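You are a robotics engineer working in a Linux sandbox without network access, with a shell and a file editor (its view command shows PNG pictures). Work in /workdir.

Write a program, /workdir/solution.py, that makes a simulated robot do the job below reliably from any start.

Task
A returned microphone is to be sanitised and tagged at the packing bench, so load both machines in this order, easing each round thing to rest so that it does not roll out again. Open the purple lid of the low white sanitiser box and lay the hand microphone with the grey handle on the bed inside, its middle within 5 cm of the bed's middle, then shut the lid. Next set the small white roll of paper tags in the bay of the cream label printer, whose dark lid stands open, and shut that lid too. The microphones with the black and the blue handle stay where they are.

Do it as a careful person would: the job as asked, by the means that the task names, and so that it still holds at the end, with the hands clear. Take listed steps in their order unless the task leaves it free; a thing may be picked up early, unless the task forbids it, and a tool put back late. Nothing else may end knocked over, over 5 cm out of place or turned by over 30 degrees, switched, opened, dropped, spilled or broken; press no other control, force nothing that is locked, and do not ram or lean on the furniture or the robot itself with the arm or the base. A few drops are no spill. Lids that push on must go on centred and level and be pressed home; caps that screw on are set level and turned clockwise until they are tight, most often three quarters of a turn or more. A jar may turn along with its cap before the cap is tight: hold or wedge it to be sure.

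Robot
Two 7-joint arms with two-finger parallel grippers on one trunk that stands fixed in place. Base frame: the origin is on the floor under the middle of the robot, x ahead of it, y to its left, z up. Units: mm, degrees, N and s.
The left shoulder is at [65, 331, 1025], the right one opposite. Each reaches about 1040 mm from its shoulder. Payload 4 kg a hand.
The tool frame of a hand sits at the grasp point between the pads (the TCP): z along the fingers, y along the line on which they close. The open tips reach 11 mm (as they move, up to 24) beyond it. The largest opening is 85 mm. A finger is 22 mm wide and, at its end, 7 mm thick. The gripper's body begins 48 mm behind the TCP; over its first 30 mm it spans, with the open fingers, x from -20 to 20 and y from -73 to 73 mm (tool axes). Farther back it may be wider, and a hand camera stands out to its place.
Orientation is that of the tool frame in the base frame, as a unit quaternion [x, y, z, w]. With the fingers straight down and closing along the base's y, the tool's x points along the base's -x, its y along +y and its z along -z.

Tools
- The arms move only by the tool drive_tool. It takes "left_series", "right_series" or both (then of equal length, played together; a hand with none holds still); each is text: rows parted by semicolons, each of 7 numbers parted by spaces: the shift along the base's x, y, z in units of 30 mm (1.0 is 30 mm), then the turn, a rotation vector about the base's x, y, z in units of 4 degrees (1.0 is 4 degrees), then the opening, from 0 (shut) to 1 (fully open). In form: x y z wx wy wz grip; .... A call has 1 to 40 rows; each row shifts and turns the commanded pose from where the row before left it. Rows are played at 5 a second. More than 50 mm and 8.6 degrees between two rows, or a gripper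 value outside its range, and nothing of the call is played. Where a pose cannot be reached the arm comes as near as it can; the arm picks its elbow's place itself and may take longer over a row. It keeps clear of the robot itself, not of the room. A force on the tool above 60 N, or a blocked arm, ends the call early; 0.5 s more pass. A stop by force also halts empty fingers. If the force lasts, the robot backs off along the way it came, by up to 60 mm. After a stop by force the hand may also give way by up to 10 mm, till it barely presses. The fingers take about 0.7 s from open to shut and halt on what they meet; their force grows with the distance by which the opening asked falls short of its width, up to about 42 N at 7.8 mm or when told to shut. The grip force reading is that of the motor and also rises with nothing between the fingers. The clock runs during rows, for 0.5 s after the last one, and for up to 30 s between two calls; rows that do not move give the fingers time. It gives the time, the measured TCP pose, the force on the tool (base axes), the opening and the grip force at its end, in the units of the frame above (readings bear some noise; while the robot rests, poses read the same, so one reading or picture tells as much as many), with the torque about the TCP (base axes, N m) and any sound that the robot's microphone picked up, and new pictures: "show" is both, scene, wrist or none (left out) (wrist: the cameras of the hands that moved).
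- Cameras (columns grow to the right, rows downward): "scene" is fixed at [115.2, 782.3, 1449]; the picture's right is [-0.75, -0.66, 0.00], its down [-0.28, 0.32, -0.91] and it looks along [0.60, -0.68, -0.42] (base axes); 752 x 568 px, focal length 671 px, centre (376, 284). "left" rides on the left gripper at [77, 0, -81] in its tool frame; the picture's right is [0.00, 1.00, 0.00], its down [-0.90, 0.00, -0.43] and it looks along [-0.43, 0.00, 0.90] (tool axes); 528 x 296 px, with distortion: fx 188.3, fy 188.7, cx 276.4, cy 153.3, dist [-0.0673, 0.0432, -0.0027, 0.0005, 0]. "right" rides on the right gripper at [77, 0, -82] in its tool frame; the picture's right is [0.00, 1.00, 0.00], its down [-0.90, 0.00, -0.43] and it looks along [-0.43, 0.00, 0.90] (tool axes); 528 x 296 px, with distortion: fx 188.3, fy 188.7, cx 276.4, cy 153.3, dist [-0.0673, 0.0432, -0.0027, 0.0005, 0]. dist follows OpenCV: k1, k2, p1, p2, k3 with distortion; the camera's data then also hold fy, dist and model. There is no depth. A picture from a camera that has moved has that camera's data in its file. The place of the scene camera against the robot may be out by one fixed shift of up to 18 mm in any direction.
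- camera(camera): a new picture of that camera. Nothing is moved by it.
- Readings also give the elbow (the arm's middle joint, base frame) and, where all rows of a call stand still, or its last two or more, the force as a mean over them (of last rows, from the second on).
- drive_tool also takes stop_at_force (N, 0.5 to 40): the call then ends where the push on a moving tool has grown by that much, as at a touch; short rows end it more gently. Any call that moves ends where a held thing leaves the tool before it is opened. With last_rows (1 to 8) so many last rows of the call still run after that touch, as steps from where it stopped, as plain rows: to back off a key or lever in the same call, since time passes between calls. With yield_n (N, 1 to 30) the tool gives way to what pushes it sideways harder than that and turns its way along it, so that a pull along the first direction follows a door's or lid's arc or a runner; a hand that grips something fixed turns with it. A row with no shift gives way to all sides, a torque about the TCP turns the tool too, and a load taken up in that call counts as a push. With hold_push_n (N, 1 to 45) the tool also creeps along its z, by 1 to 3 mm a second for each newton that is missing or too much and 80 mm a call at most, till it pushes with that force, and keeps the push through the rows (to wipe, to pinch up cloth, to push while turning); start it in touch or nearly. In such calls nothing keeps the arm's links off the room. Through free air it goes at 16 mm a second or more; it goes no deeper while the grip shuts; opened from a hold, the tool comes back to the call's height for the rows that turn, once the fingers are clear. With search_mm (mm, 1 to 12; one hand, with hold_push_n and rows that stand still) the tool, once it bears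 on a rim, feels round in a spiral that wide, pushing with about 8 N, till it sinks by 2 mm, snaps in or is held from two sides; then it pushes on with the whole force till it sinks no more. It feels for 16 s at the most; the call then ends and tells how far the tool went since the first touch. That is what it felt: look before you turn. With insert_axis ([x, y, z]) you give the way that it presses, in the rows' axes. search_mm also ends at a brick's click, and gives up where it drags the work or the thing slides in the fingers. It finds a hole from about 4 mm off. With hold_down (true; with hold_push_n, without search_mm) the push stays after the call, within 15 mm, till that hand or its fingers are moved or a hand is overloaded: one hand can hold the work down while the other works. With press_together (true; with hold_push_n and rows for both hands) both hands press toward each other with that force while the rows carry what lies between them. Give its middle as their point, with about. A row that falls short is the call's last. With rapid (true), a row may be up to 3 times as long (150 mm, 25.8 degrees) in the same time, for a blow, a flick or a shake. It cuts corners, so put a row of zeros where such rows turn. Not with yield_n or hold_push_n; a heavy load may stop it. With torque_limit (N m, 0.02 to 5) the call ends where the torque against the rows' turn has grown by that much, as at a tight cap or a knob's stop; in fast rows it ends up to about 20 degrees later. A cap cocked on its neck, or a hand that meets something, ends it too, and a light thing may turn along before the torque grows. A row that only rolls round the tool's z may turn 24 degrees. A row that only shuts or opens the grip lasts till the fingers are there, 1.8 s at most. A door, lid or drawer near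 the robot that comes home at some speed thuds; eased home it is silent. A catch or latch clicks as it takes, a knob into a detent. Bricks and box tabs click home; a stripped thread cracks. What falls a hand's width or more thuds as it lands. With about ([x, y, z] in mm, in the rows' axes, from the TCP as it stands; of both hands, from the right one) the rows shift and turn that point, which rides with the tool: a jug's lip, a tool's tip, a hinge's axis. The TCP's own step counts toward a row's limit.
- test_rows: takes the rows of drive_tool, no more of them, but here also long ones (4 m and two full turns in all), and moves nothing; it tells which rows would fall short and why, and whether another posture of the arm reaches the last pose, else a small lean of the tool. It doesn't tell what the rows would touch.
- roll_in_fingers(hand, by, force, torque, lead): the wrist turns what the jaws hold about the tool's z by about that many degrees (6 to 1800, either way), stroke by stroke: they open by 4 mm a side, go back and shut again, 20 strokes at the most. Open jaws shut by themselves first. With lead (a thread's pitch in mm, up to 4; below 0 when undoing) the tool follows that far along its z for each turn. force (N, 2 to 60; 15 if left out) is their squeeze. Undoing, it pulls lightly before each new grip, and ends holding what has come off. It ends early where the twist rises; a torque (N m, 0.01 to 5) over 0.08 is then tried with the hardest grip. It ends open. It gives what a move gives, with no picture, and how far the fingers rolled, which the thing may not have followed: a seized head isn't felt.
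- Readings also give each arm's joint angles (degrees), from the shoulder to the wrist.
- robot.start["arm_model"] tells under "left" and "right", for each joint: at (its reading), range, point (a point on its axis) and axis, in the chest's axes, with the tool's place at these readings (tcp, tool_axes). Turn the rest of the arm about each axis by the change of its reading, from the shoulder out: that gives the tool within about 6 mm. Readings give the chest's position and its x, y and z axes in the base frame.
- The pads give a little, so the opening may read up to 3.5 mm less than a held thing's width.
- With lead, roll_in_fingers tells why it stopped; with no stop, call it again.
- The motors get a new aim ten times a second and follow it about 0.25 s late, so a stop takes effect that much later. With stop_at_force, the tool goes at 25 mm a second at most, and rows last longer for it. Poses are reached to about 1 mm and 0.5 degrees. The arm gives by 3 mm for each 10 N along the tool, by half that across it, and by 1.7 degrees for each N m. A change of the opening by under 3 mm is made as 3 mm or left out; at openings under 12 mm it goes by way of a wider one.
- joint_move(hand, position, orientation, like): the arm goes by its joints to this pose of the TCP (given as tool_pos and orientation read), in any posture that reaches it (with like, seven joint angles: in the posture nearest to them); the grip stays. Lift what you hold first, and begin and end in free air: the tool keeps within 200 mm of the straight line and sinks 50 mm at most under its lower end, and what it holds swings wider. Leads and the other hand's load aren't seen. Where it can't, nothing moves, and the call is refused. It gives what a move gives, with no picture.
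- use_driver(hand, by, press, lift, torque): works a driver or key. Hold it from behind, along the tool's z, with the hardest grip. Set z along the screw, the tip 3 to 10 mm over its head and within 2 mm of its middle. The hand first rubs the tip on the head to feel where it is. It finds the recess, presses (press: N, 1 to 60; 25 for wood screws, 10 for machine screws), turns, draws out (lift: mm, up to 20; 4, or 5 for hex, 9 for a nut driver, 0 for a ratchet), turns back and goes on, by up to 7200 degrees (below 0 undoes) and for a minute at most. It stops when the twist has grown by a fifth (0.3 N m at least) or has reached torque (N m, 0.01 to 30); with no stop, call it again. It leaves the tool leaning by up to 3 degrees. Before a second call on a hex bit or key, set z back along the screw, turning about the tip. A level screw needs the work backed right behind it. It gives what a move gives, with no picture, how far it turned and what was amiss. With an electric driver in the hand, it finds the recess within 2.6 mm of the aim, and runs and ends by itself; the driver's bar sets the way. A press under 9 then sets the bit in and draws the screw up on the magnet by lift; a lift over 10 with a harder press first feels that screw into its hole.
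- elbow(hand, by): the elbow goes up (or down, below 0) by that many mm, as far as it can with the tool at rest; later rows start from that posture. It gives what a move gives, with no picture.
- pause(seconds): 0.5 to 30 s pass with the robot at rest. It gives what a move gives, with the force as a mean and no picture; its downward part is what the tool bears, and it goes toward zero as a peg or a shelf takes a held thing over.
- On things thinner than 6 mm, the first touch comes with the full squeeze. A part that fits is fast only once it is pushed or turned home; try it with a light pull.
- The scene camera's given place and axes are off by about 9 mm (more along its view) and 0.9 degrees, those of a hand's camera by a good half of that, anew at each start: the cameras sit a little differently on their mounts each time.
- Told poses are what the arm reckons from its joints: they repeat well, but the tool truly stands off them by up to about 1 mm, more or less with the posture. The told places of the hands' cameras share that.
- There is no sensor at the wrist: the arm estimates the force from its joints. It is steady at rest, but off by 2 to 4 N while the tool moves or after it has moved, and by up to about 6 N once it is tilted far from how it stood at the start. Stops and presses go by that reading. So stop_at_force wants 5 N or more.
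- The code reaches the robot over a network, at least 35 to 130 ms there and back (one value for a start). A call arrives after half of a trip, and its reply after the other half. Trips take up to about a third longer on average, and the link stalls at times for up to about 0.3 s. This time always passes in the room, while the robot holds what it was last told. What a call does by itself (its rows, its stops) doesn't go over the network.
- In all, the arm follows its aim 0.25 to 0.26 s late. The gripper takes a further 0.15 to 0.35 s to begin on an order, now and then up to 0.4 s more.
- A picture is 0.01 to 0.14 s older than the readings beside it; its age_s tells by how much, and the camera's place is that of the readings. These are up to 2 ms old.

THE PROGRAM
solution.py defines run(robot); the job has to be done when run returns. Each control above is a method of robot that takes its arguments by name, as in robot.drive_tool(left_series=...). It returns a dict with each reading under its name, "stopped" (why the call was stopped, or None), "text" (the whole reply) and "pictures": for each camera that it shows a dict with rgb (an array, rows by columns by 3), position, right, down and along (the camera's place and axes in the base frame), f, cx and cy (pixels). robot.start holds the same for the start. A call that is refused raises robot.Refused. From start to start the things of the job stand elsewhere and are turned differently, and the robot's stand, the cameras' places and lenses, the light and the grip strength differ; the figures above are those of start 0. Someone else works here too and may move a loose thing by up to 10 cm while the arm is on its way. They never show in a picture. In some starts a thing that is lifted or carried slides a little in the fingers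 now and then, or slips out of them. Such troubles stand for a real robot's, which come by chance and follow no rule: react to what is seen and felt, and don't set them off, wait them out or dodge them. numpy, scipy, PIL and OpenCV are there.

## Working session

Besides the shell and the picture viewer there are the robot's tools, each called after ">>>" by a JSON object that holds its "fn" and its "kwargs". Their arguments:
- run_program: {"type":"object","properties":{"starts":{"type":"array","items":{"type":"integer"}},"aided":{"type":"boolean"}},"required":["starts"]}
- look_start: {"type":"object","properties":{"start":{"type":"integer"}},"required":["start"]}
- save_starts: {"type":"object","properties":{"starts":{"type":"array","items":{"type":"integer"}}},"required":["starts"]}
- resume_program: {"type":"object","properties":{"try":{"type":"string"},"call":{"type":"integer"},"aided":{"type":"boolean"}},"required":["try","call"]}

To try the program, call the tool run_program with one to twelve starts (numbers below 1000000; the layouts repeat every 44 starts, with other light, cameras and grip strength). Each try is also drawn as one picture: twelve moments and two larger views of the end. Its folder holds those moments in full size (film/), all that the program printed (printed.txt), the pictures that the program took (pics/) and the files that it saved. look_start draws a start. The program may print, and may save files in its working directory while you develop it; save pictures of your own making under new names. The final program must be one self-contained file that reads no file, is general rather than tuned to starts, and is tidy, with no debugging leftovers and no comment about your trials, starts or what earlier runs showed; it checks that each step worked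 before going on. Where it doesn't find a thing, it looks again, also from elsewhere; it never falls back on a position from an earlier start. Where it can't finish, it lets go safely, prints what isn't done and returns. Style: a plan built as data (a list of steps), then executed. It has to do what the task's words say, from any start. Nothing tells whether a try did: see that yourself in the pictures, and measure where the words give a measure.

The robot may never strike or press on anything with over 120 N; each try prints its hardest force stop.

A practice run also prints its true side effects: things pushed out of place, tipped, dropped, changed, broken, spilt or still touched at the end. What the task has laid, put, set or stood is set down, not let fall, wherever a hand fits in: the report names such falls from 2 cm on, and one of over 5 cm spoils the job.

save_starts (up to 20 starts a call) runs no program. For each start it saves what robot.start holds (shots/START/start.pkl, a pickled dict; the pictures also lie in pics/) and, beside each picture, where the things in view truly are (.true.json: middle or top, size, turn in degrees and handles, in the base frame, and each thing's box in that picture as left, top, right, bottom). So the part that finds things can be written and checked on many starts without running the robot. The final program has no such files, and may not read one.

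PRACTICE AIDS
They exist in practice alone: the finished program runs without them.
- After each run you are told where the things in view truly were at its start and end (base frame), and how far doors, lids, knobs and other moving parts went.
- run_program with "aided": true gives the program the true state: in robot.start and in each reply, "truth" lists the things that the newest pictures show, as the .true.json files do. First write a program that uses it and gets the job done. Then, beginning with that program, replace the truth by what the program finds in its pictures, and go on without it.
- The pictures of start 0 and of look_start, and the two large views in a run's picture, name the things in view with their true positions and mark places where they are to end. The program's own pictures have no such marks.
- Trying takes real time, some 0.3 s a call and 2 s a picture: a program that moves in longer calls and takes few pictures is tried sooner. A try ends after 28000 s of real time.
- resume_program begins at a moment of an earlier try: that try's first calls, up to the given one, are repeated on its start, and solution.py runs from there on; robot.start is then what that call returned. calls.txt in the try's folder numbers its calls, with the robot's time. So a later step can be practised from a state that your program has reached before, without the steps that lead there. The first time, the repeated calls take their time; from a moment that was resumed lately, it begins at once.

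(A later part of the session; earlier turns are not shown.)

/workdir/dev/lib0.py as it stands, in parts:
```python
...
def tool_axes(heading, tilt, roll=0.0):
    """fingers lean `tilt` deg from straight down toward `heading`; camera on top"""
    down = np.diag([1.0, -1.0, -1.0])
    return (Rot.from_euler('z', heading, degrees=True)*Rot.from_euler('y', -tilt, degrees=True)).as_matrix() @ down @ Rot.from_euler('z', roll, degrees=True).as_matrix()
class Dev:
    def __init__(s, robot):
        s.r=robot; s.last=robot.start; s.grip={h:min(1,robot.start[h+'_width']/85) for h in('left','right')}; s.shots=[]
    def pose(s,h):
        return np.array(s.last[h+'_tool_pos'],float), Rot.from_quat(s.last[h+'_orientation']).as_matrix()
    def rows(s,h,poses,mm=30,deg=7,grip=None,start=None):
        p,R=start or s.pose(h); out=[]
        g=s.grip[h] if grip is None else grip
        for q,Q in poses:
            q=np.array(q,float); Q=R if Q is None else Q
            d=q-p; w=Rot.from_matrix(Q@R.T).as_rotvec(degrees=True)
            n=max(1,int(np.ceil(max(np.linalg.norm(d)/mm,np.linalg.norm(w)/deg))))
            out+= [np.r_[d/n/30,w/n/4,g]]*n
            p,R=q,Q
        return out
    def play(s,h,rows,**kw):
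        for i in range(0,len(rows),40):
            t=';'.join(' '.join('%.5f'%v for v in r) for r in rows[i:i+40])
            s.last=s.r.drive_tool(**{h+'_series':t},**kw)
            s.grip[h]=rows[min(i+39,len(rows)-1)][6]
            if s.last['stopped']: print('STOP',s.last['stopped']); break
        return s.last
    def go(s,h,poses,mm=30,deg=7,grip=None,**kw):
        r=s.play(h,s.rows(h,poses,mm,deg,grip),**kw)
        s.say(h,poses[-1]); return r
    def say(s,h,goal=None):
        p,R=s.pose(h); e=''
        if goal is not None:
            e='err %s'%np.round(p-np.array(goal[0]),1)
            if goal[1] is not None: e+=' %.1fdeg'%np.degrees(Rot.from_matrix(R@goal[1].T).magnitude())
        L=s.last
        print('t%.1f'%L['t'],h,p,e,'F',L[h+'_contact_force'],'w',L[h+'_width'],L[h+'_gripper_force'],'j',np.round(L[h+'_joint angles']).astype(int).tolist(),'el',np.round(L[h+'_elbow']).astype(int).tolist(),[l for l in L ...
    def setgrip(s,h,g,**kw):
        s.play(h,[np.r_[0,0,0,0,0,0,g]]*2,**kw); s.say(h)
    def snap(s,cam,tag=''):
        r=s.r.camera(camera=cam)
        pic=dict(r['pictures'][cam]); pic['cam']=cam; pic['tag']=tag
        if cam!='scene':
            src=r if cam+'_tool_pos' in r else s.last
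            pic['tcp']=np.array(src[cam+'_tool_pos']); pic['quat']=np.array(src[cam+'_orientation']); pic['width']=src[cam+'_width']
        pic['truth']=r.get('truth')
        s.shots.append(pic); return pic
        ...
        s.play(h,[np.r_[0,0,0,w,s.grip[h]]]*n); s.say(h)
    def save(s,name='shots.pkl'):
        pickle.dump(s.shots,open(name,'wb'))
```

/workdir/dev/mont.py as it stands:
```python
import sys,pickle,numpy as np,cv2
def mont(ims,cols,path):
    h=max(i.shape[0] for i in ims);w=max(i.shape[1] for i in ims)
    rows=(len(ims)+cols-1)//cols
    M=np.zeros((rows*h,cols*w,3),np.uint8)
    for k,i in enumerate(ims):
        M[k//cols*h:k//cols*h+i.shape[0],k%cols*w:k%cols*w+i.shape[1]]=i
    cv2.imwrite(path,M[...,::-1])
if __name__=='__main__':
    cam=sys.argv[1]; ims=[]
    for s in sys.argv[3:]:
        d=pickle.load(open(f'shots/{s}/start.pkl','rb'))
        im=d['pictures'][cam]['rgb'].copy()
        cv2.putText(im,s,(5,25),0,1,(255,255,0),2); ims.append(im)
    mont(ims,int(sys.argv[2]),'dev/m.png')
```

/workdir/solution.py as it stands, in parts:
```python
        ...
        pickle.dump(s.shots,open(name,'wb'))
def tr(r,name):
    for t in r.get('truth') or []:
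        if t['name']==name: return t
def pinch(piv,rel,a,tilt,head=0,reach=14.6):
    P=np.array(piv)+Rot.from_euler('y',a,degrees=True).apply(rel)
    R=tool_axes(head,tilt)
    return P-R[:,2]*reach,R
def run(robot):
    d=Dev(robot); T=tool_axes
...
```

View /workdir/dev/m.png

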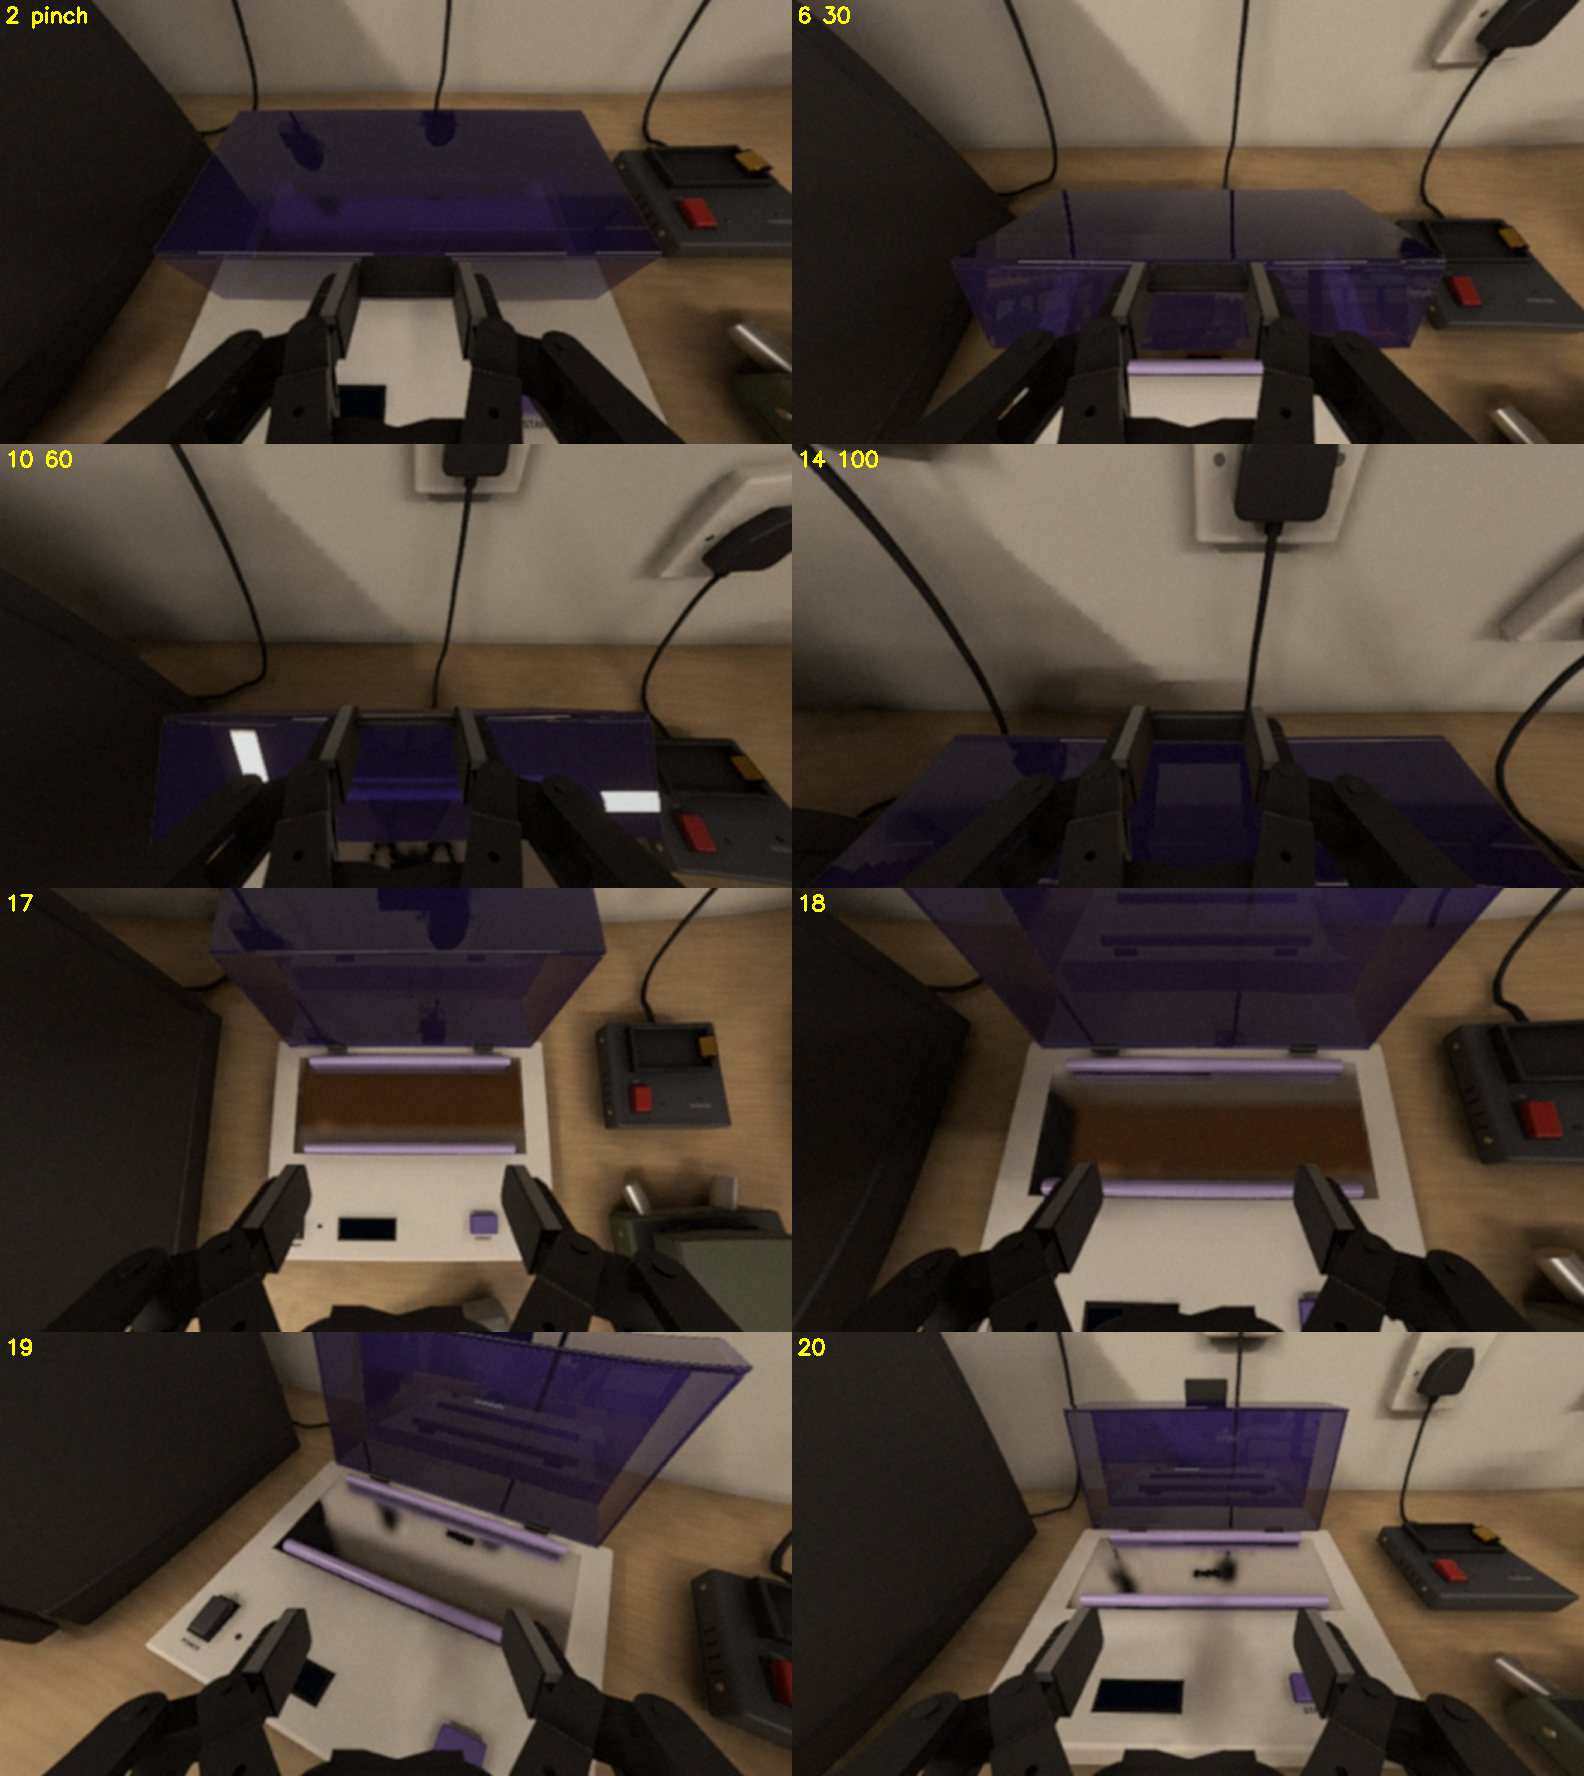

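```bash
cd /workdir; python3 - <<'E'
s=open('dev/lib0.py').read()
s=s.replace("s.shots=[]","s.shots=[]; s.aim={h:s.pose(h) for h in('left','right')}")
s=s.replace("p,R=start or s.pose(h)","p,R=start or s.aim[h]")
s=s.replace("""            if s.last['stopped']: print('STOP',s.last['stopped']); break
""","""            p,R=s.aim[h]
            for r in rows[i:i+40]: p=p+r[:3]*30; R=Rot.from_rotvec(r[3:6]*4,degrees=True).as_matrix()@R
            s.aim[h]=p,R
            if s.last['stopped']: print('STOP',s.last['stopped']); s.aim[h]=s.pose(h); break
""")
s=s.replace("s.say(h,poses[-1]); return r","s.say(h,s.aim[h]); return r").replace("*2,**kw); s.say(h)","*2,**kw); s.say(h,s.aim[h])")
s=s.replace("""    def save(""","""    def jump(s,h,p,R,like=None):
        kw={} if like is None else dict(like=list(like))
        s.last=s.r.joint_move(hand=h,position=[float(v) for v in p],orientation=Rot.from_matrix(R).as_quat().tolist(),**kw)
        s.aim[h]=np.array(p,float),R; s.say(h,s.aim[h])
    def save(""")
s=s.replace(""",'el',np.round(L[h+'_elbow']).astype(int).tolist(),[l for l in L['text'].split('\\n') if 'sound' in l.lower() or 'heard' in l.lower()])""",""",{k:v for k,v in L.items() if not k.startswith(('left_','right_','chest','left j','right j')) and k not in('t','text','truth','pictures','stopped')})""")
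s+='''
def tr(r,name):
    for t in r.get('truth') or []:
        if t['name']==name: return t
def quiet():
    import sys
    f=open('log.txt','w'); sys.stdout=f; return f
'''
open('dev/lib0.py','w').write(s)
E
cat > dev/e3.py <<'E'
def pinch(piv,rel,a,tilt,head=0,reach=17):
    P=np.array(piv)+Rot.from_euler('y',a,degrees=True).apply(rel)
    R=tool_axes(head,tilt)
    return P-R[:,2]*reach,R
def swing(d,h,name,piv,rel,stops,tilt):
    p,R=pinch(piv,rel,stops[0],tilt(stops[0]))
    d.go(h,[(p-R[:,2]*50,R)],grip=.75); d.snap(h,'before')
    d.go(h,[(p,R)],mm=10,stop_at_force=10)
    for a,b in zip(stops,stops[1:]):
        d.setgrip(h,.47)
        d.go(h,[pinch(piv,rel,x,tilt(x)) for x in np.linspace(a,b,9)[1:]],mm=10); t=tr(d.snap(h,str(b)),name); print('  lid',b,t and (t['now'],t['pivot'],t['handles']))
        d.setgrip(h,.62)
    p,R=d.aim[h]
    d.go(h,[(p-R[:,2]*80,R)],grip=.62); t=tr(d.snap(h,'after'),name); print('  lid',t and (t['now'],t['pivot']))
def run(robot):
    f=quiet(); d=Dev(robot); T=tool_axes
    try:
        d.jump('left',(420,250,1200),T(0,55),[0,0,0,110,0,20,0]); d.snap('left','survey')
        d.jump('right',(420,-250,1200),T(0,55),[0,0,0,110,0,20,0]); d.snap('right','survey')
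        S='microphone sanitiser lid'; piv=(940,410,924); rel=(-131,0,57); tl=lambda a:50+a*.17
        d.go('left',[((700,410,1100),T(0,40))]); d.snap('left')
        swing(d,'left',S,piv,rel,[0,33,66,98],tl)
        d.go('left',[((750,410,1100),T(0,40))],grip=1); d.snap('left')
        d.go('left',[((560,389,990),T(0,60))]); d.snap('left')
        m=[t for t in d.snap('left')['truth'] if t['name']=='hand microphone' and t['centre'][0]>600][0]
        c=np.array(m['centre']); u=np.array([np.cos(np.radians(m['yaw'])),np.sin(np.radians(m['yaw'])),0])
        R=T(m['yaw']+180,0); g=c+u*15
        d.go('left',[(g+[0,0,100],R)]); d.snap('left')
        d.go('left',[(g+[0,0,50],R)],grip=.65); d.snap('left')
        d.go('left',[(g+[0,0,11],R)],mm=10,stop_at_force=10); d.snap('left')
        d.setgrip('left',0); d.snap('left','held')
        d.go('left',[(g+[0,0,70],R)],mm=15); robot.pause(seconds=1); print([t for t in d.snap('left','lifted')['truth'] if t['name']=='hand microphone'][0]); d.snap('scene')
        R=Rot.from_euler('y',-25,degrees=True).as_matrix()@T(90,0); g=np.array([878,395,942.])-R[:,2]*11
        d.go('left',[(g-R[:,2]*60,R)],mm=15); d.snap('left'); d.snap('scene')
        d.go('left',[(g+[0,0,10],R)],mm=10); d.snap('left')
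        d.go('left',[(g+[0,0,-5],R)],mm=2,stop_at_force=5);  print([t for t in d.snap('left')['truth'] if t['name']=='hand microphone'][0])
        p,R=d.aim['left']; d.go('left',[(p+[0,0,1],R)])
        d.setgrip('left',d.last['left_width']/85+.08); d.snap('left')
        d.go('left',[(p-R[:,2]*60,R)],mm=10); print([t for t in d.snap('left')['truth'] if t['name']=='hand microphone'][0])
        d.go('left',[((780,410,1080),T(0,40))],grip=1); d.snap('left')
        d.go('left',[((850,410,1100),T(0,65))]); 
        swing(d,'left',S,piv,rel,[98,66,33,-1],tl)
        d.go('left',[((700,410,1100),T(0,40))],grip=1); d.snap('left')
        d.go('left',[((420,350,1200),T(0,55))])
        c=np.array([568,-9,902.]); R=T(25,40); g=c-R[:,2]*9
        d.go('right',[(g-R[:,2]*90,R)]); d.snap('right')
        d.go('right',[(g-R[:,2]*40,R)]); d.snap('right')
        d.go('right',[(g,R)],mm=10,stop_at_force=10); d.snap('right')
        d.setgrip('right',.6); d.snap('right','held')
        d.go('right',[(g+[0,0,100],R)],mm=15); print(tr(d.snap('right'),'tag roll'))
        R=T(10,40); g=np.array([900,-130,964.])-R[:,2]*9
        d.go('right',[(g+[-60,0,40],R)],mm=15); d.snap('right')
        d.go('right',[(g+[0,0,15],R)],mm=10); d.snap('right')
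        d.go('right',[(g+[0,0,-5],R)],mm=2,stop_at_force=5); print(tr(d.snap('right'),'tag roll'))
        p,R=d.aim['right']; d.setgrip('right',.85)
        d.go('right',[(p-R[:,2]*80,R)],mm=15);  print(tr(d.snap('right'),'tag roll'))
        d.go('right',[((850,-130,1100),T(0,65))]); 
        swing(d,'right','label printer lid',(950,-130,944),(-111,0,38),[100,66,33,-1],lambda a:55+a*.12)
        d.go('right',[((750,-130,1100),T(0,40))],grip=1); d.snap('right'); d.snap('scene')
    finally:
        d.save(); f.flush()
E
cat dev/lib0.py dev/e3.py > solution.py
```

```text
(no output)
```

>>> {"fn": "run_program", "kwargs": {"starts": [88], "aided": true}}

```text
start 88: the program ran to its end; ended at 161 s after 115 calls; force stops 0; side effects: hand microphone was let fall 4 cm into its place; picture: runs/006_start88/film.png
truly, at the start (base frame, mm): microphone sanitiser lid middle [879.0, 410.0, 966.0], turned to -0.0 degrees (shut 0.0, open 100.0); hand microphone middle [662.0, 389.0, 902.0], turned -76.0 degrees; tag roll middle [568.0, -9.0, 895.0], turned 15.0 degrees; label printer roll bay top [900.0, -130.0, 942.0], turned -90.0 degrees; label printer lid middle [986.0, -130.0, 992.0], turned to 100.0 degrees (shut 0.0, open 100.0); battery pack middle [500.0, 200.0, 890.0], turned -90.0 degrees; battery pack middle [500.0, 90.0, 890.0], turned -80.0 degrees; hand microphone middle [490.0, 431.0, 902.0], turned -80.0 degrees; field recorder  switch middle [619.0, 160.0, 919.0], turned to -7.0 degrees (shut -7.0, open 7.0); hand microphone middle [560.0, 441.0, 902.0], turned -85.0 degrees; field recorder record key middle [626.0, 95.0, 917.0], slid to -0.0 (shut 0.0, open 3.0); uncrimped badge middle [510.0, -270.0, 883.0], turned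 -90.0 degrees; field recorder middle [707.0, 121.0, 904.0], turned -86.0 degrees; field recorder battery lid middle [731.0, 123.0, 936.0], turned to -0.0 degrees (shut 0.0, open 100.0); uncrimped badge middle [510.0, -340.0, 883.0], turned -90.0 degrees
truly, at the end (base frame, mm): microphone sanitiser lid middle [881.0, 410.0, 969.0], turned to 2.1 degrees (shut 0.0, open 100.0); hand microphone middle [654.0, 385.0, 902.0], turned -78.0 degrees; tag roll middle [900.0, -130.0, 957.0], turned 0.0 degrees; label printer roll bay top [899.0, -130.0, 942.0], turned -90.0 degrees; label printer lid middle [896.0, -130.0, 971.0], turned to -0.0 degrees (shut 0.0, open 100.0); label printer print key middle [769.0, -150.0, 942.0], slid to -0.0 (shut 0.0, open 3.0); label printer power switch middle [779.0, -75.0, 944.0], turned to -7.0 degrees (shut -7.0, open 7.0); label printer middle [809.0, -130.0, 914.0], turned -90.0 degrees; badge press lever middle [758.0, -370.0, 1120.0], turned to -42.0 degrees (shut -42.0, open 0.0); field recorder battery lid middle [731.0, 123.0, 936.0], turned to -0.0 degrees (shut 0.0, open 100.0); hand microphone middle [490.0, 431.0, 902.0], turned -80.0 degrees; field recorder record key middle [626.0, 95.0, 917.0], slid to -0.0 (shut 0.0, open 3.0); badge press middle [815.0, -370.0, 955.0], turned -90.0 degrees; field recorder middle [707.0, 121.0, 904.0], turned -86.0 degrees; hand microphone middle [560.0, 441.0, 902.0], turned -85.0 degrees; uncrimped badge middle [510.0, -270.0, 883.0], turned -90.0 degrees
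truly, parts that move: microphone sanitiser lid turns from 0 (shut) to 100 (open) degrees: -0 at the start, -0 to 99.6 on the way, 2.1 at the end; label printer lid turns from 0 (shut) to 100 (open) degrees: 100 at the start, -0 to 100 on the way, -0 at the end; field recorder  switch turns from -7 (shut) to 7 (open) degrees: -7 at the start, -7 to -7 on the way, -7 at the end; field recorder record key slides from 0 (shut) to 3 (open) mm: -0 at the start, -0 to -0 on the way, -0 at the end; field recorder battery lid turns from 0 (shut) to 100 (open) degrees: -0 at the start, -0 to -0 on the way, -0 at the end; badge press lever turns from -42 (shut) to 0 (open) degrees: -42 at the start, -42 to -42 on the way, -42 at the end; microphone sanitiser start key slides from 0 (shut) to 3 (open) mm: -0 at the start, -0 to -0 on the way, -0 at the end; microphone sanitiser power switch turns from -7 (shut) to 7 (open) degrees: -7 at the start, -7 to -7 on the way, -7 at the end
```

```bash
cd /workdir; cut -c1-190 runs/006_start88/log.txt | sed 's/  */ /g; s/{}//'| grep -v "w 5[23]\." | sed -n 1,62p; python3 - <<'E'
import pickle
S=pickle.load(open('runs/006_start88/shots.pkl','rb'))
print([(i,s['cam'][0],s['tag']) for i,s in enumerate(S) if s['tag'] or s['cam']=='scene'])
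E
```

```text
t9.7 left [ 420. 250.6 1199.7] err [ 0. 0.6 -0.3] 0.4deg F [0.4, 0.6, -0.4] w 85.2 0.0 j [-8, -29, -20, 120, 5, 34, -18] 
t18.4 right [ 419.7 -250.1 1200.3] err [-0.3 -0.1 0.3] 0.2deg F [2.6, 1.3, -2.7] w 85.2 0.0 j [-8, -29, -20, 120, 4, 34, -17] 
t22.2 left [ 699.4 408.6 1100.8] err [-0.6 -1.4 0.8] 0.3deg F [0.8, 0.8, -0.1] w 85.2 0.0 j [-9, 20, 2, 85, -12, 36, 18] 
t23.7 left [ 757. 409.2 1025. ] err [-0.7 -0.8 0.9] 0.3deg F [0.2, 0.2, -1.4] w 64.4 0.1 j [-16, 29, -10, 94, -20, 9, 28] 
t26.3 left [795.3 409.5 992.5] err [-0.7 -0.5 0.6] 0.3deg F [0.2, 0.5, -0.6] w 64.4 0.1 j [-15, 36, -9, 88, -19, 7, 28] 
t28.4 left [795.2 409.7 992.5] err [-0.8 -0.3 0.6] 0.3deg F [-0.5, 0.0, -0.1] w 44.0 17.1 j [-15, 36, -9, 88, -19, 7, 28] 
t32.1 left [ 846.8 409.6 1052.3] err [-0.3 -0.4 -0.5] 0.4deg F [2.0, 1.3, -6.4] w 44.0 18.0 j [-12, 37, -6, 78, -19, 11, 26] 
 lid 33 (33.4, [940.0, 410.0, 924.0], [[861.0, 410.0, 1045.0]])
t36.0 left [ 846.6 409.6 1052.1] err [-0.5 -0.4 -0.7] 0.2deg F [-0.4, 0.1, -0.2] w 44.0 18.0 j [-12, 37, -6, 78, -19, 10, 26] 
t39.8 left [ 923.1 409.3 1073.5] err [-0.8 -0.7 -1.5] 0.8deg F [-2.5, -0.5, -7.8] w 44.0 18.2 j [-10, 46, -5, 62, -19, 13, 25] 
 lid 66 (66.6, [940.0, 410.0, 924.0], [[940.0, 410.0, 1068.0]])
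t42.7 left [ 923.9 409.2 1075.7] err [ 0. -0.8 0.7] 0.3deg F [-0.6, -1.1, -0.6] w 44.0 17.6 j [-11, 46, -6, 62, -19, 12, 25] 
t44.8 left [ 998.5 409.3 1053. ] err [-0.6 -0.7 0.5] 0.3deg F [-1.4, -1.0, -0.4] w 44.0 18.1 j [-10, 58, -7, 46, -19, 11, 26] 
 lid 98 (98.5, [940.0, 410.0, 924.0], [[1017.0, 410.0, 1046.0]])
 lid (98.8, [940.0, 410.0, 924.0])
t49.3 left [ 749.3 410.4 1101.5] err [-0.7 0.4 1.5] 0.3deg F [-0.5, -0.2, -0.9] w 85.2 0.1 j [-7, 26, 3, 75, -13, 39, 17] 
t51.8 left [558.6 389. 991.4] err [-1.4 0. 1.4] 0.2deg F [0.1, 0.3, -1.1] w 85.2 0.1 j [-59, 26, -58, 139, -13, -34, 31] 
t56.5 left [ 663.8 373.4 1003. ] err [-1.8 -1. 1. ] 0.3deg F [0.4, -0.7, -0.1] w 85.2 0.1 j [-18, 48, -38, 49, -153, -90, 66] 
t58.0 left [664.9 373.3 952.9] err [-0.7 -1.1 0.9] 0.3deg F [0.7, -1.4, -0.9] w 55.3 0.1 j [-19, 50, -38, 55, -152, -82, 64] 
t60.1 left [664.4 373.7 913.6] err [-1.2 -0.7 0.6] 0.3deg F [0.7, -0.7, 0.3] w 55.3 0.0 j [-20, 52, -38, 60, -150, -77, 63] 
t61.7 left [664.6 373.8 913.5] err [-1. -0.6 0.5] 0.3deg F [1.1, -0.8, 0.5] w 31.3 35.7 j [-20, 52, -38, 60, -150, -77, 63] 
STOP stopped in row 4 (left hand): the held thing left the tool; the commanded pose is now the measured one
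t63.3 left [664.5 373.1 973.4] err [0. 0. 0.] 0.0deg F [1.6, -1.7, 0.2] w 0.0 25.4 j [-19, 49, -38, 53, -152, -85, 65] {'stopped in row 4 (left hand)': 'the held thing left the tool; the com
{'name': 'hand microphone', 'centre': [654.0, 385.0, 902.0], 'size': [160.0, 44.0, 46.0], 'yaw': -78.0, 'tilt': 1, 'foot_top_z': [878.0, 926.0]}
t68.3 left [ 847.8 396.2 1006. ] err [-0.2 1.2 -0.3] 0.1deg F [1.0, -0.5, -0.2] w 0.0 25.9 j [-14, 60, -41, 29, -143, -72, 85] 
t70.2 left [873.5 395. 961.6] err [ 0.1 0. -0.4] 0.2deg F [0.0, 0.3, -0.2] w 0.0 26.0 j [-12, 66, -41, 23, -142, -72, 87] 
t72.4 left [872.7 395.3 946.8] err [-0.7 0.3 -0.2] 0.1deg F [0.3, 0.0, -1.2] w 0.0 25.6 j [-13, 66, -41, 27, -141, -69, 86] 
{'name': 'hand microphone', 'centre': [654.0, 385.0, 902.0], 'size': [160.0, 44.0, 46.0], 'yaw': -78.0, 'tilt': 1, 'foot_top_z': [878.0, 926.0]}
t73.2 left [872.9 394.9 947.8] err [-0.5 -0.1 -0.2] 0.2deg F [0.5, -0.1, -1.2] w 0.0 25.6 j [-13, 66, -41, 26, -141, -69, 86] 
t74.5 left [872.9 395.1 947.8] err [-0.5 0.1 -0.2] 0.2deg F [0.7, -0.1, -1.2] w 6.0 0.1 j [-13, 66, -41, 26, -141, -69, 86] 
t76.3 left [ 847.4 395.8 1000.8] err [-0.6 0.8 -0.5] 0.1deg F [1.2, -0.6, -1.8] w 6.0 0.0 j [-14, 59, -40, 31, -144, -71, 85] 
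{'name': 'hand microphone', 'centre': [654.0, 385.0, 902.0], 'size': [160.0, 44.0, 46.0], 'yaw': -78.0, 'tilt': 1, 'foot_top_z': [878.0, 926.0]}
t79.6 left [ 780.7 411.1 1080. ] err [0.7 1.1 0. ] 0.1deg F [-0.5, 0.0, -2.0] w 85.2 0.0 j [-37, 43, -59, 69, -129, -48, 157] 
t82.1 left [ 850. 411.5 1099.5] err [-0. 1.5 -0.5] 0.3deg F [-0.5, 0.2, -0.8] w 85.2 0.0 j [-15, 35, -9, 83, -112, 5, 120] 
t83.6 left [ 952.7 411.2 1072. ] err [-0.5 1.2 -0.3] 0.2deg F [-0.6, 0.2, -1.1] w 63.9 0.1 j [-22, 54, -35, 60, -106, -12, 133] 
t86.2 left [ 999.4 410.8 1052.6] err [0.3 0.8 0.1] 0.2deg F [-0.1, 0.4, -1.6] w 63.9 0.1 j [-21, 64, -46, 45, -110, -18, 148] 
t88.1 left [ 999.7 409.2 1052.6] err [ 0.6 -0.8 0.1] 0.2deg F [1.3, -1.3, -1.3] w 44.0 17.6 j [-20, 64, -45, 45, -110, -18, 147] 
t90.2 left [ 925.3 409.5 1077.2] err [ 1.4 -0.5 2.2] 0.5deg F [1.4, -1.6, -0.8] w 44.0 18.1 j [-27, 53, -46, 62, -110, -21, 141] 
 lid 66 (68.8, [941.0, 410.0, 924.0], [[947.0, 410.0, 1068.0]])
t93.0 left [ 924.7 409.3 1075.3] err [ 0.8 -0.7 0.3] 0.3deg F [0.2, -2.2, -1.5] w 44.0 17.3 j [-27, 53, -46, 61, -110, -21, 142] 
t96.7 left [ 847.4 409.5 1057.1] err [ 0.3 -0.5 4.3] 0.5deg F [-1.9, -2.3, 2.8] w 44.0 18.1 j [-32, 44, -45, 77, -111, -20, 136] 
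 lid 33 (36.9, [941.0, 410.0, 924.0], [[870.0, 410.0, 1049.0]])
t100.7 left [ 846.3 409.3 1056.2] err [-0.8 -0.7 3.4] 0.6deg F [-1.4, 1.1, -1.0] w 44.0 17.9 j [-32, 44, -45, 77, -111, -19, 136] 
t104.5 left [791. 409.6 994.2] err [-4. -0.4 4.5] 0.5deg F [-12.5, -1.6, 5.8] w 44.0 18.0 j [-33, 42, -40, 88, -107, -16, 128] 
 lid -1 (2.4, [941.0, 410.0, 924.0], [[811.0, 410.0, 987.0]])
 lid (2.1, [941.0, 410.0, 924.0])
t109.2 left [ 700.6 411. 1100.3] err [0.6 1. 0.3] 0.2deg F [0.0, 0.3, -0.2] w 85.2 0.0 j [-49, 35, -68, 83, -131, -46, 154] 
t112.0 left [ 419.8 350.4 1198.8] err [-0.2 0.4 -1.2] 0.1deg F [-0.2, 0.8, 0.1] w 85.2 0.0 j [-129, 36, -154, 122, -131, -45, 137] 
t115.9 right [510.5 -35.7 977.7] err [ 0.2 0.2 -0.1] 0.3deg F [1.1, 0.0, -1.6] w 85.2 0.0 j [-126, -17, -156, 117, -12, 8, 3] 
t116.9 right [539.7 -21.5 939.1] err [ 0.2 0.8 -0.4] 0.3deg F [0.7, 0.4, -0.1] w 85.2 0.0 j [-136, -24, -165, 115, -15, 3, 7] 
t119.1 right [562.7 -10.8 908.9] err [-0.1 0.6 0. ] 0.2deg F [1.0, 0.8, 0.8] w 85.2 0.1 j [-140, -29, -170, 112, -15, -1, 7] 
t120.7 right [562.6 -10.9 909.2] err [-0.2 0.5 0.3] 0.3deg F [0.6, 0.9, 1.5] w 61.5 33.2 j [-140, -29, -170, 112, -15, -1, 7] 
t122.6 right [ 562.7 -11.6 1008.8] err [-0.1 -0.2 -0.1] 0.3deg F [-0.2, 1.9, -1.4] w 61.5 33.4 j [-130, -20, -158, 104, -12, 17, 5] 
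{'name': 'tag roll', 'centre': [568.0, -9.0, 995.0], 'size': [62.0, 62.0, 30.0], 'yaw': 15.0, 'tilt': 0, 'foot_top_z': [980.0, 1010.0]}
t127.2 right [ 834.6 -131.2 1011.2] err [ 0.3 -0.2 0.3] 0.4deg F [0.0, 0.8, -1.0] w 61.5 33.4 j [-152, -48, -145, 58, -37, 42, 17] 
t129.2 right [ 895. -131.5 985.3] err [ 0.7 -0.5 -0.6] 0.5deg F [1.9, 1.5, -0.8] w 61.5 33.5 j [-157, -59, -144, 40, -38, 48, 13] 
STOP stopped in row 10 (right hand): the force on the tool changed by as much as was asked; the commanded pose now lies on the row's line, as far along as the tool got
t132.0 right [ 895.1 -130.4 971.2] err [0. 0. 0.] 0.0deg F [2.1, 0.6, 1.5] w 61.5 33.3 j [-157, -59, -144, 42, -39, 46, 14] {'stopped in row 10 (right hand)': "the force on the tool changed
{'name': 'tag roll', 'centre': [901.0, -130.0, 957.0], 'size': [62.0, 62.0, 30.0], 'yaw': 0.0, 'tilt': 0, 'foot_top_z': [942.0, 972.0]}
t133.4 right [ 895.1 -130.9 971.2] err [ 0. -0.5 0. ] 0.5deg F [2.2, 0.1, 0.0] w 72.4 0.1 j [-157, -59, -144, 42, -39, 46, 14] 
t135.1 right [ 844.9 -139.7 1032.5] err [ 0.3 -0.3 -0.1] 0.5deg F [0.4, -0.3, -0.8] w 72.4 0.1 j [-152, -49, -142, 53, -38, 46, 17] 
{'name': 'tag roll', 'centre': [901.0, -130.0, 957.0], 'size': [62.0, 62.0, 30.0], 'yaw': 0.0, 'tilt': 0, 'foot_top_z': [942.0, 972.0]}
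[(0, 'l', 'survey'), (1, 'r', 'survey'), (3, 'l', 'before'), (4, 'l', '33'), (5, 'l', '66'), (6, 'l', '98'), (7, 'l', 'after'), (14, 'l', 'held'), (15, 'l', 'lifted'), (16, 's', ''), (18, 's', ''), (24, 'l', 'before'), (25, 'l', '66'), (26, 'l', '33'), (27, 'l', '-1'), (28, 'l', 'after'), (33, 'r', 'held'), (39, 'r', 'before'), (40, 'r', '66'), (41, 'r', '33'), (42, 'r', '-1'), (43, 'r', 'after'), (45, 's', '')]
```

```bash
cd /workdir; grep -n "^t1[3-6][0-9]\|lid" runs/006_start88/log.txt | tail -17 | cut -c1-140 | sed 's/  */ /g; s/{}//'; python3 - <<'E'
import pickle,cv2,numpy as np,sys
sys.path.insert(0,'dev')
from mont import mont
S=pickle.load(open('runs/006_start88/shots.pkl','rb'))
ims=[]
for i in (9,12,13,14,15):
    im=cv2.resize(S[i]['rgb'],None,fx=1.5,fy=1.5,interpolation=cv2.INTER_CUBIC); cv2.putText(im,str(i),(5,22),0,.7,(255,255,0),2); ims.append(im)
im=S[16]['rgb']; ims.append(cv2.resize(im[290:568,0:496],(792,444),interpolation=cv2.INTER_CUBIC))
mont([(255*(i/255)**.75).astype(np.uint8) for i in ims],2,'dev/m.png')
E
```

```text
72:t137.8 right [ 945.7 -129.8 1073.4] err [0.7 0.2 0.5] 0.5deg F [1.2, 1.4, -0.5] w 63.6 0.1 j [-147, -58, -134, 53, -46, 15, 9] 
73:t141.2 right [ 991.4 -130.4 1053.7] err [ 0.4 -0.4 0.3] 0.3deg F [0.6, 1.2, 1.6] w 63.6 0.2 j [-152, -66, -129, 38, -46, 21, 1] 
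74:t143.1 right [ 990.9 -129.5 1054.4] err [-0.1 0.5 1. ] 0.3deg F [-1.2, -0.7, 2.7] w 44.0 18.0 j [-152, -66, -129, 38, -46, 20, 1] 
75:t145.2 right [ 924.9 -129.4 1070.2] err [0.5 0.6 1.6] 0.5deg F [2.1, 1.8, 2.7] w 44.0 17.7 j [-146, -55, -135, 56, -44, 18, 8] 
76: lid 66 (64.4, [950.0, -130.0, 944.0], [[936.0, -130.0, 1062.0]])
77:t147.8 right [ 924.7 -128.9 1071.8] err [0.3 1.1 3.2] 0.5deg F [1.9, 0.6, -1.1] w 52.4 0.1 j [-146, -55, -133, 55, -44, 20, 7] 
78:t149.3 right [ 924.7 -129.3 1070.7] err [0.3 0.7 2.1] 0.4deg F [1.5, 1.7, -0.2] w 44.0 17.8 j [-146, -55, -134, 55, -44, 19, 7] 
79:t151.5 right [ 862.9 -129.4 1044.6] err [-0.1 0.6 -0.5] 0.3deg F [1.4, 4.0, 0.4] w 44.0 17.4 j [-141, -49, -137, 70, -44, 14, 13] 
80: lid 33 (29.0, [950.0, -130.0, 944.0], [[871.0, -130.0, 1032.0]])
81:t152.7 right [ 863.5 -130.6 1045.7] err [ 0.5 -0.6 0.6] 0.5deg F [0.5, 0.7, -1.6] w 53.6 0.2 j [-141, -49, -136, 70, -44, 15, 12] 
82:t154.2 right [ 863.5 -129.4 1044.4] err [ 0.5 0.6 -0.7] 0.4deg F [1.4, 2.5, -1.5] w 44.0 17.9 j [-141, -49, -137, 70, -44, 15, 13] 
83:t156.4 right [ 830.8 -129.7 999.3] err [6.4 0.3 9.5] 1.6deg F [12.9, 6.3, 6.0] w 44.0 18.1 j [-141, -47, -142, 79, -45, 8, 16] {'heard':
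84: lid -1 (-0.0, [949.0, -130.0, 944.0], [[837.0, -130.0, 982.0]])
85:t158.2 right [ 830.7 -129.7 999.3] err [6.3 0.3 9.5] 1.8deg F [0.9, 1.8, -0.9] w 53.6 0.1 j [-141, -47, -142, 79, -45, 8, 16] 
86:t159.3 right [ 758.5 -130.2 1035. ] err [-0.5 -0.2 -0.9] 0.3deg F [1.7, 0.4, -0.6] w 53.6 0.0 j [-131, -39, -135, 89, -43, 10, 15] 
87: lid (-0.0, [949.0, -130.0, 944.0])
88:t160.6 right [ 750. -130.5 1099.6] err [ 0. -0.5 -0.4] 0.3deg F [0.6, 2.3, -0.1] w 85.2 0.2 j [-135, -39, -128, 66, -31, 48, 1] 
```

View /workdir/dev/m.png

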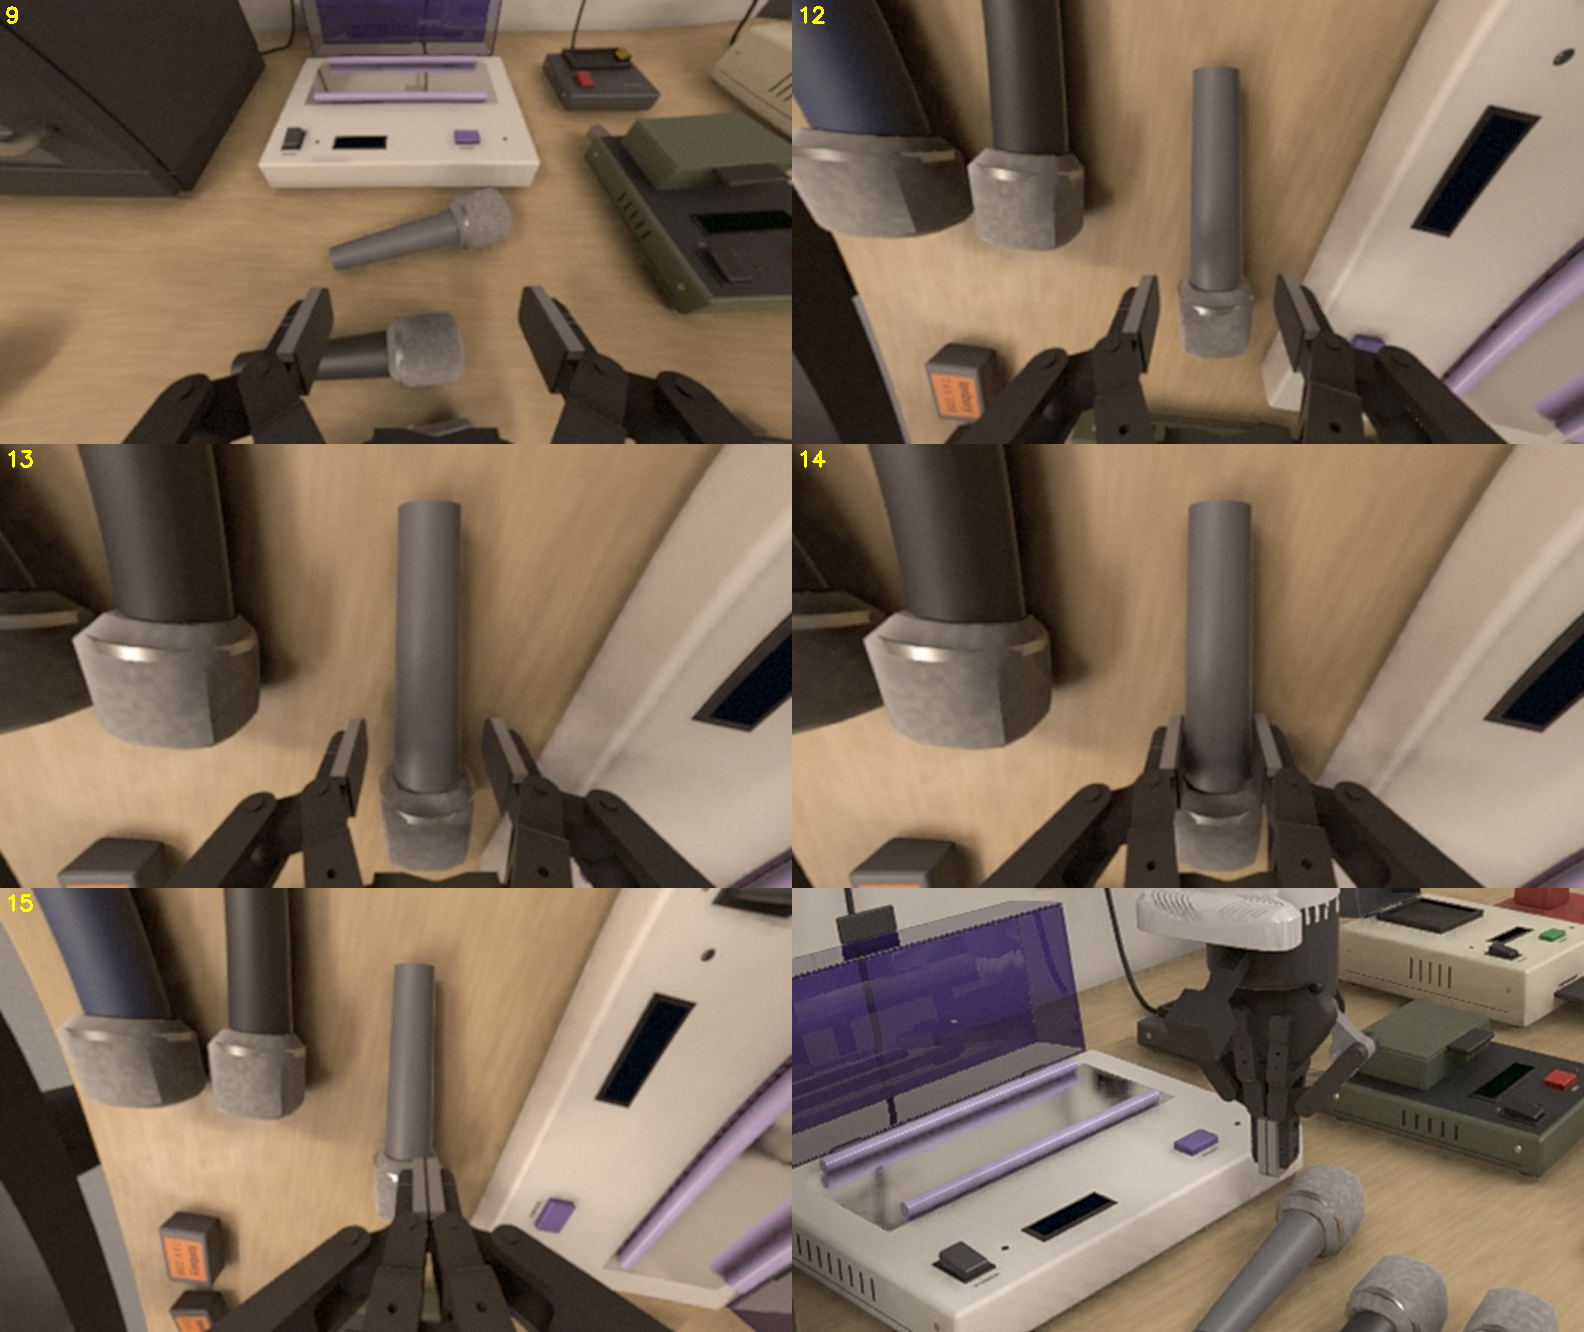

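```bash
cd /workdir; cat > dev/e4.py <<'E'
def run(robot):
    f=quiet(); d=Dev(robot); T=tool_axes
    def mic(tag=''):
        p,R=d.pose('left')
        ms=[t for t in d.snap('left',tag)['truth'] if t['name']=='hand microphone']
        m=max(ms,key=lambda t:t['centre'][0]); print('   MIC',tag,m['centre'],m['yaw'],m['tilt'],'in tool',np.round(R.T@(np.array(m['centre'])-p),1)); return m
    try:
        d.jump('left',(420,300,1200),T(0,40),[0,0,0,110,0,20,0]); 
        d.go('left',[((620,389,1050),T(30,15))],grip=.75)
        for along,up in ((15,11),(15,5),(52,9)):
            m=mic('table'); c=np.array(m['centre']); u=np.array([np.cos(np.radians(m['yaw'])),np.sin(np.radians(m['yaw'])),0])
            R=T(m['yaw']+180,0); g=c+u*along
            d.go('left',[(g+[0,0,60],R)],grip=.75)
            m=mic('near'); c=np.array(m['centre']); u=np.array([np.cos(np.radians(m['yaw'])),np.sin(np.radians(m['yaw'])),0])
            R=T(m['yaw']+180,0); g=c+u*along
            d.go('left',[(g+[0,0,60],R),(g+[0,0,up],R)],mm=10)
            d.setgrip('left',0); mic('held')
            r=d.go('left',[(g+[0,0,70],R)],mm=15); mic('lifted'); print(robot.pause(seconds=1)['left_contact_force'])
            if r['stopped']: d.setgrip('left',.75); continue
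            R2=Rot.from_euler('y',-25,degrees=True).as_matrix()@R
            r=d.go('left',[(g+[100,0,120],R2)],mm=20); mic('moved')
            r=d.go('left',[(g+[0,0,up+12],R)],mm=20); mic('back')
            d.go('left',[(g+[0,0,up-4],R)],mm=2,stop_at_force=5); mic('down')
            d.setgrip('left',.75); mic('free')
            d.go('left',[(g+[0,0,70],R)],mm=15)
    finally:
        d.save(); f.flush()
E
cat dev/lib0.py dev/e4.py > solution.py
```

```text
(no output)
```

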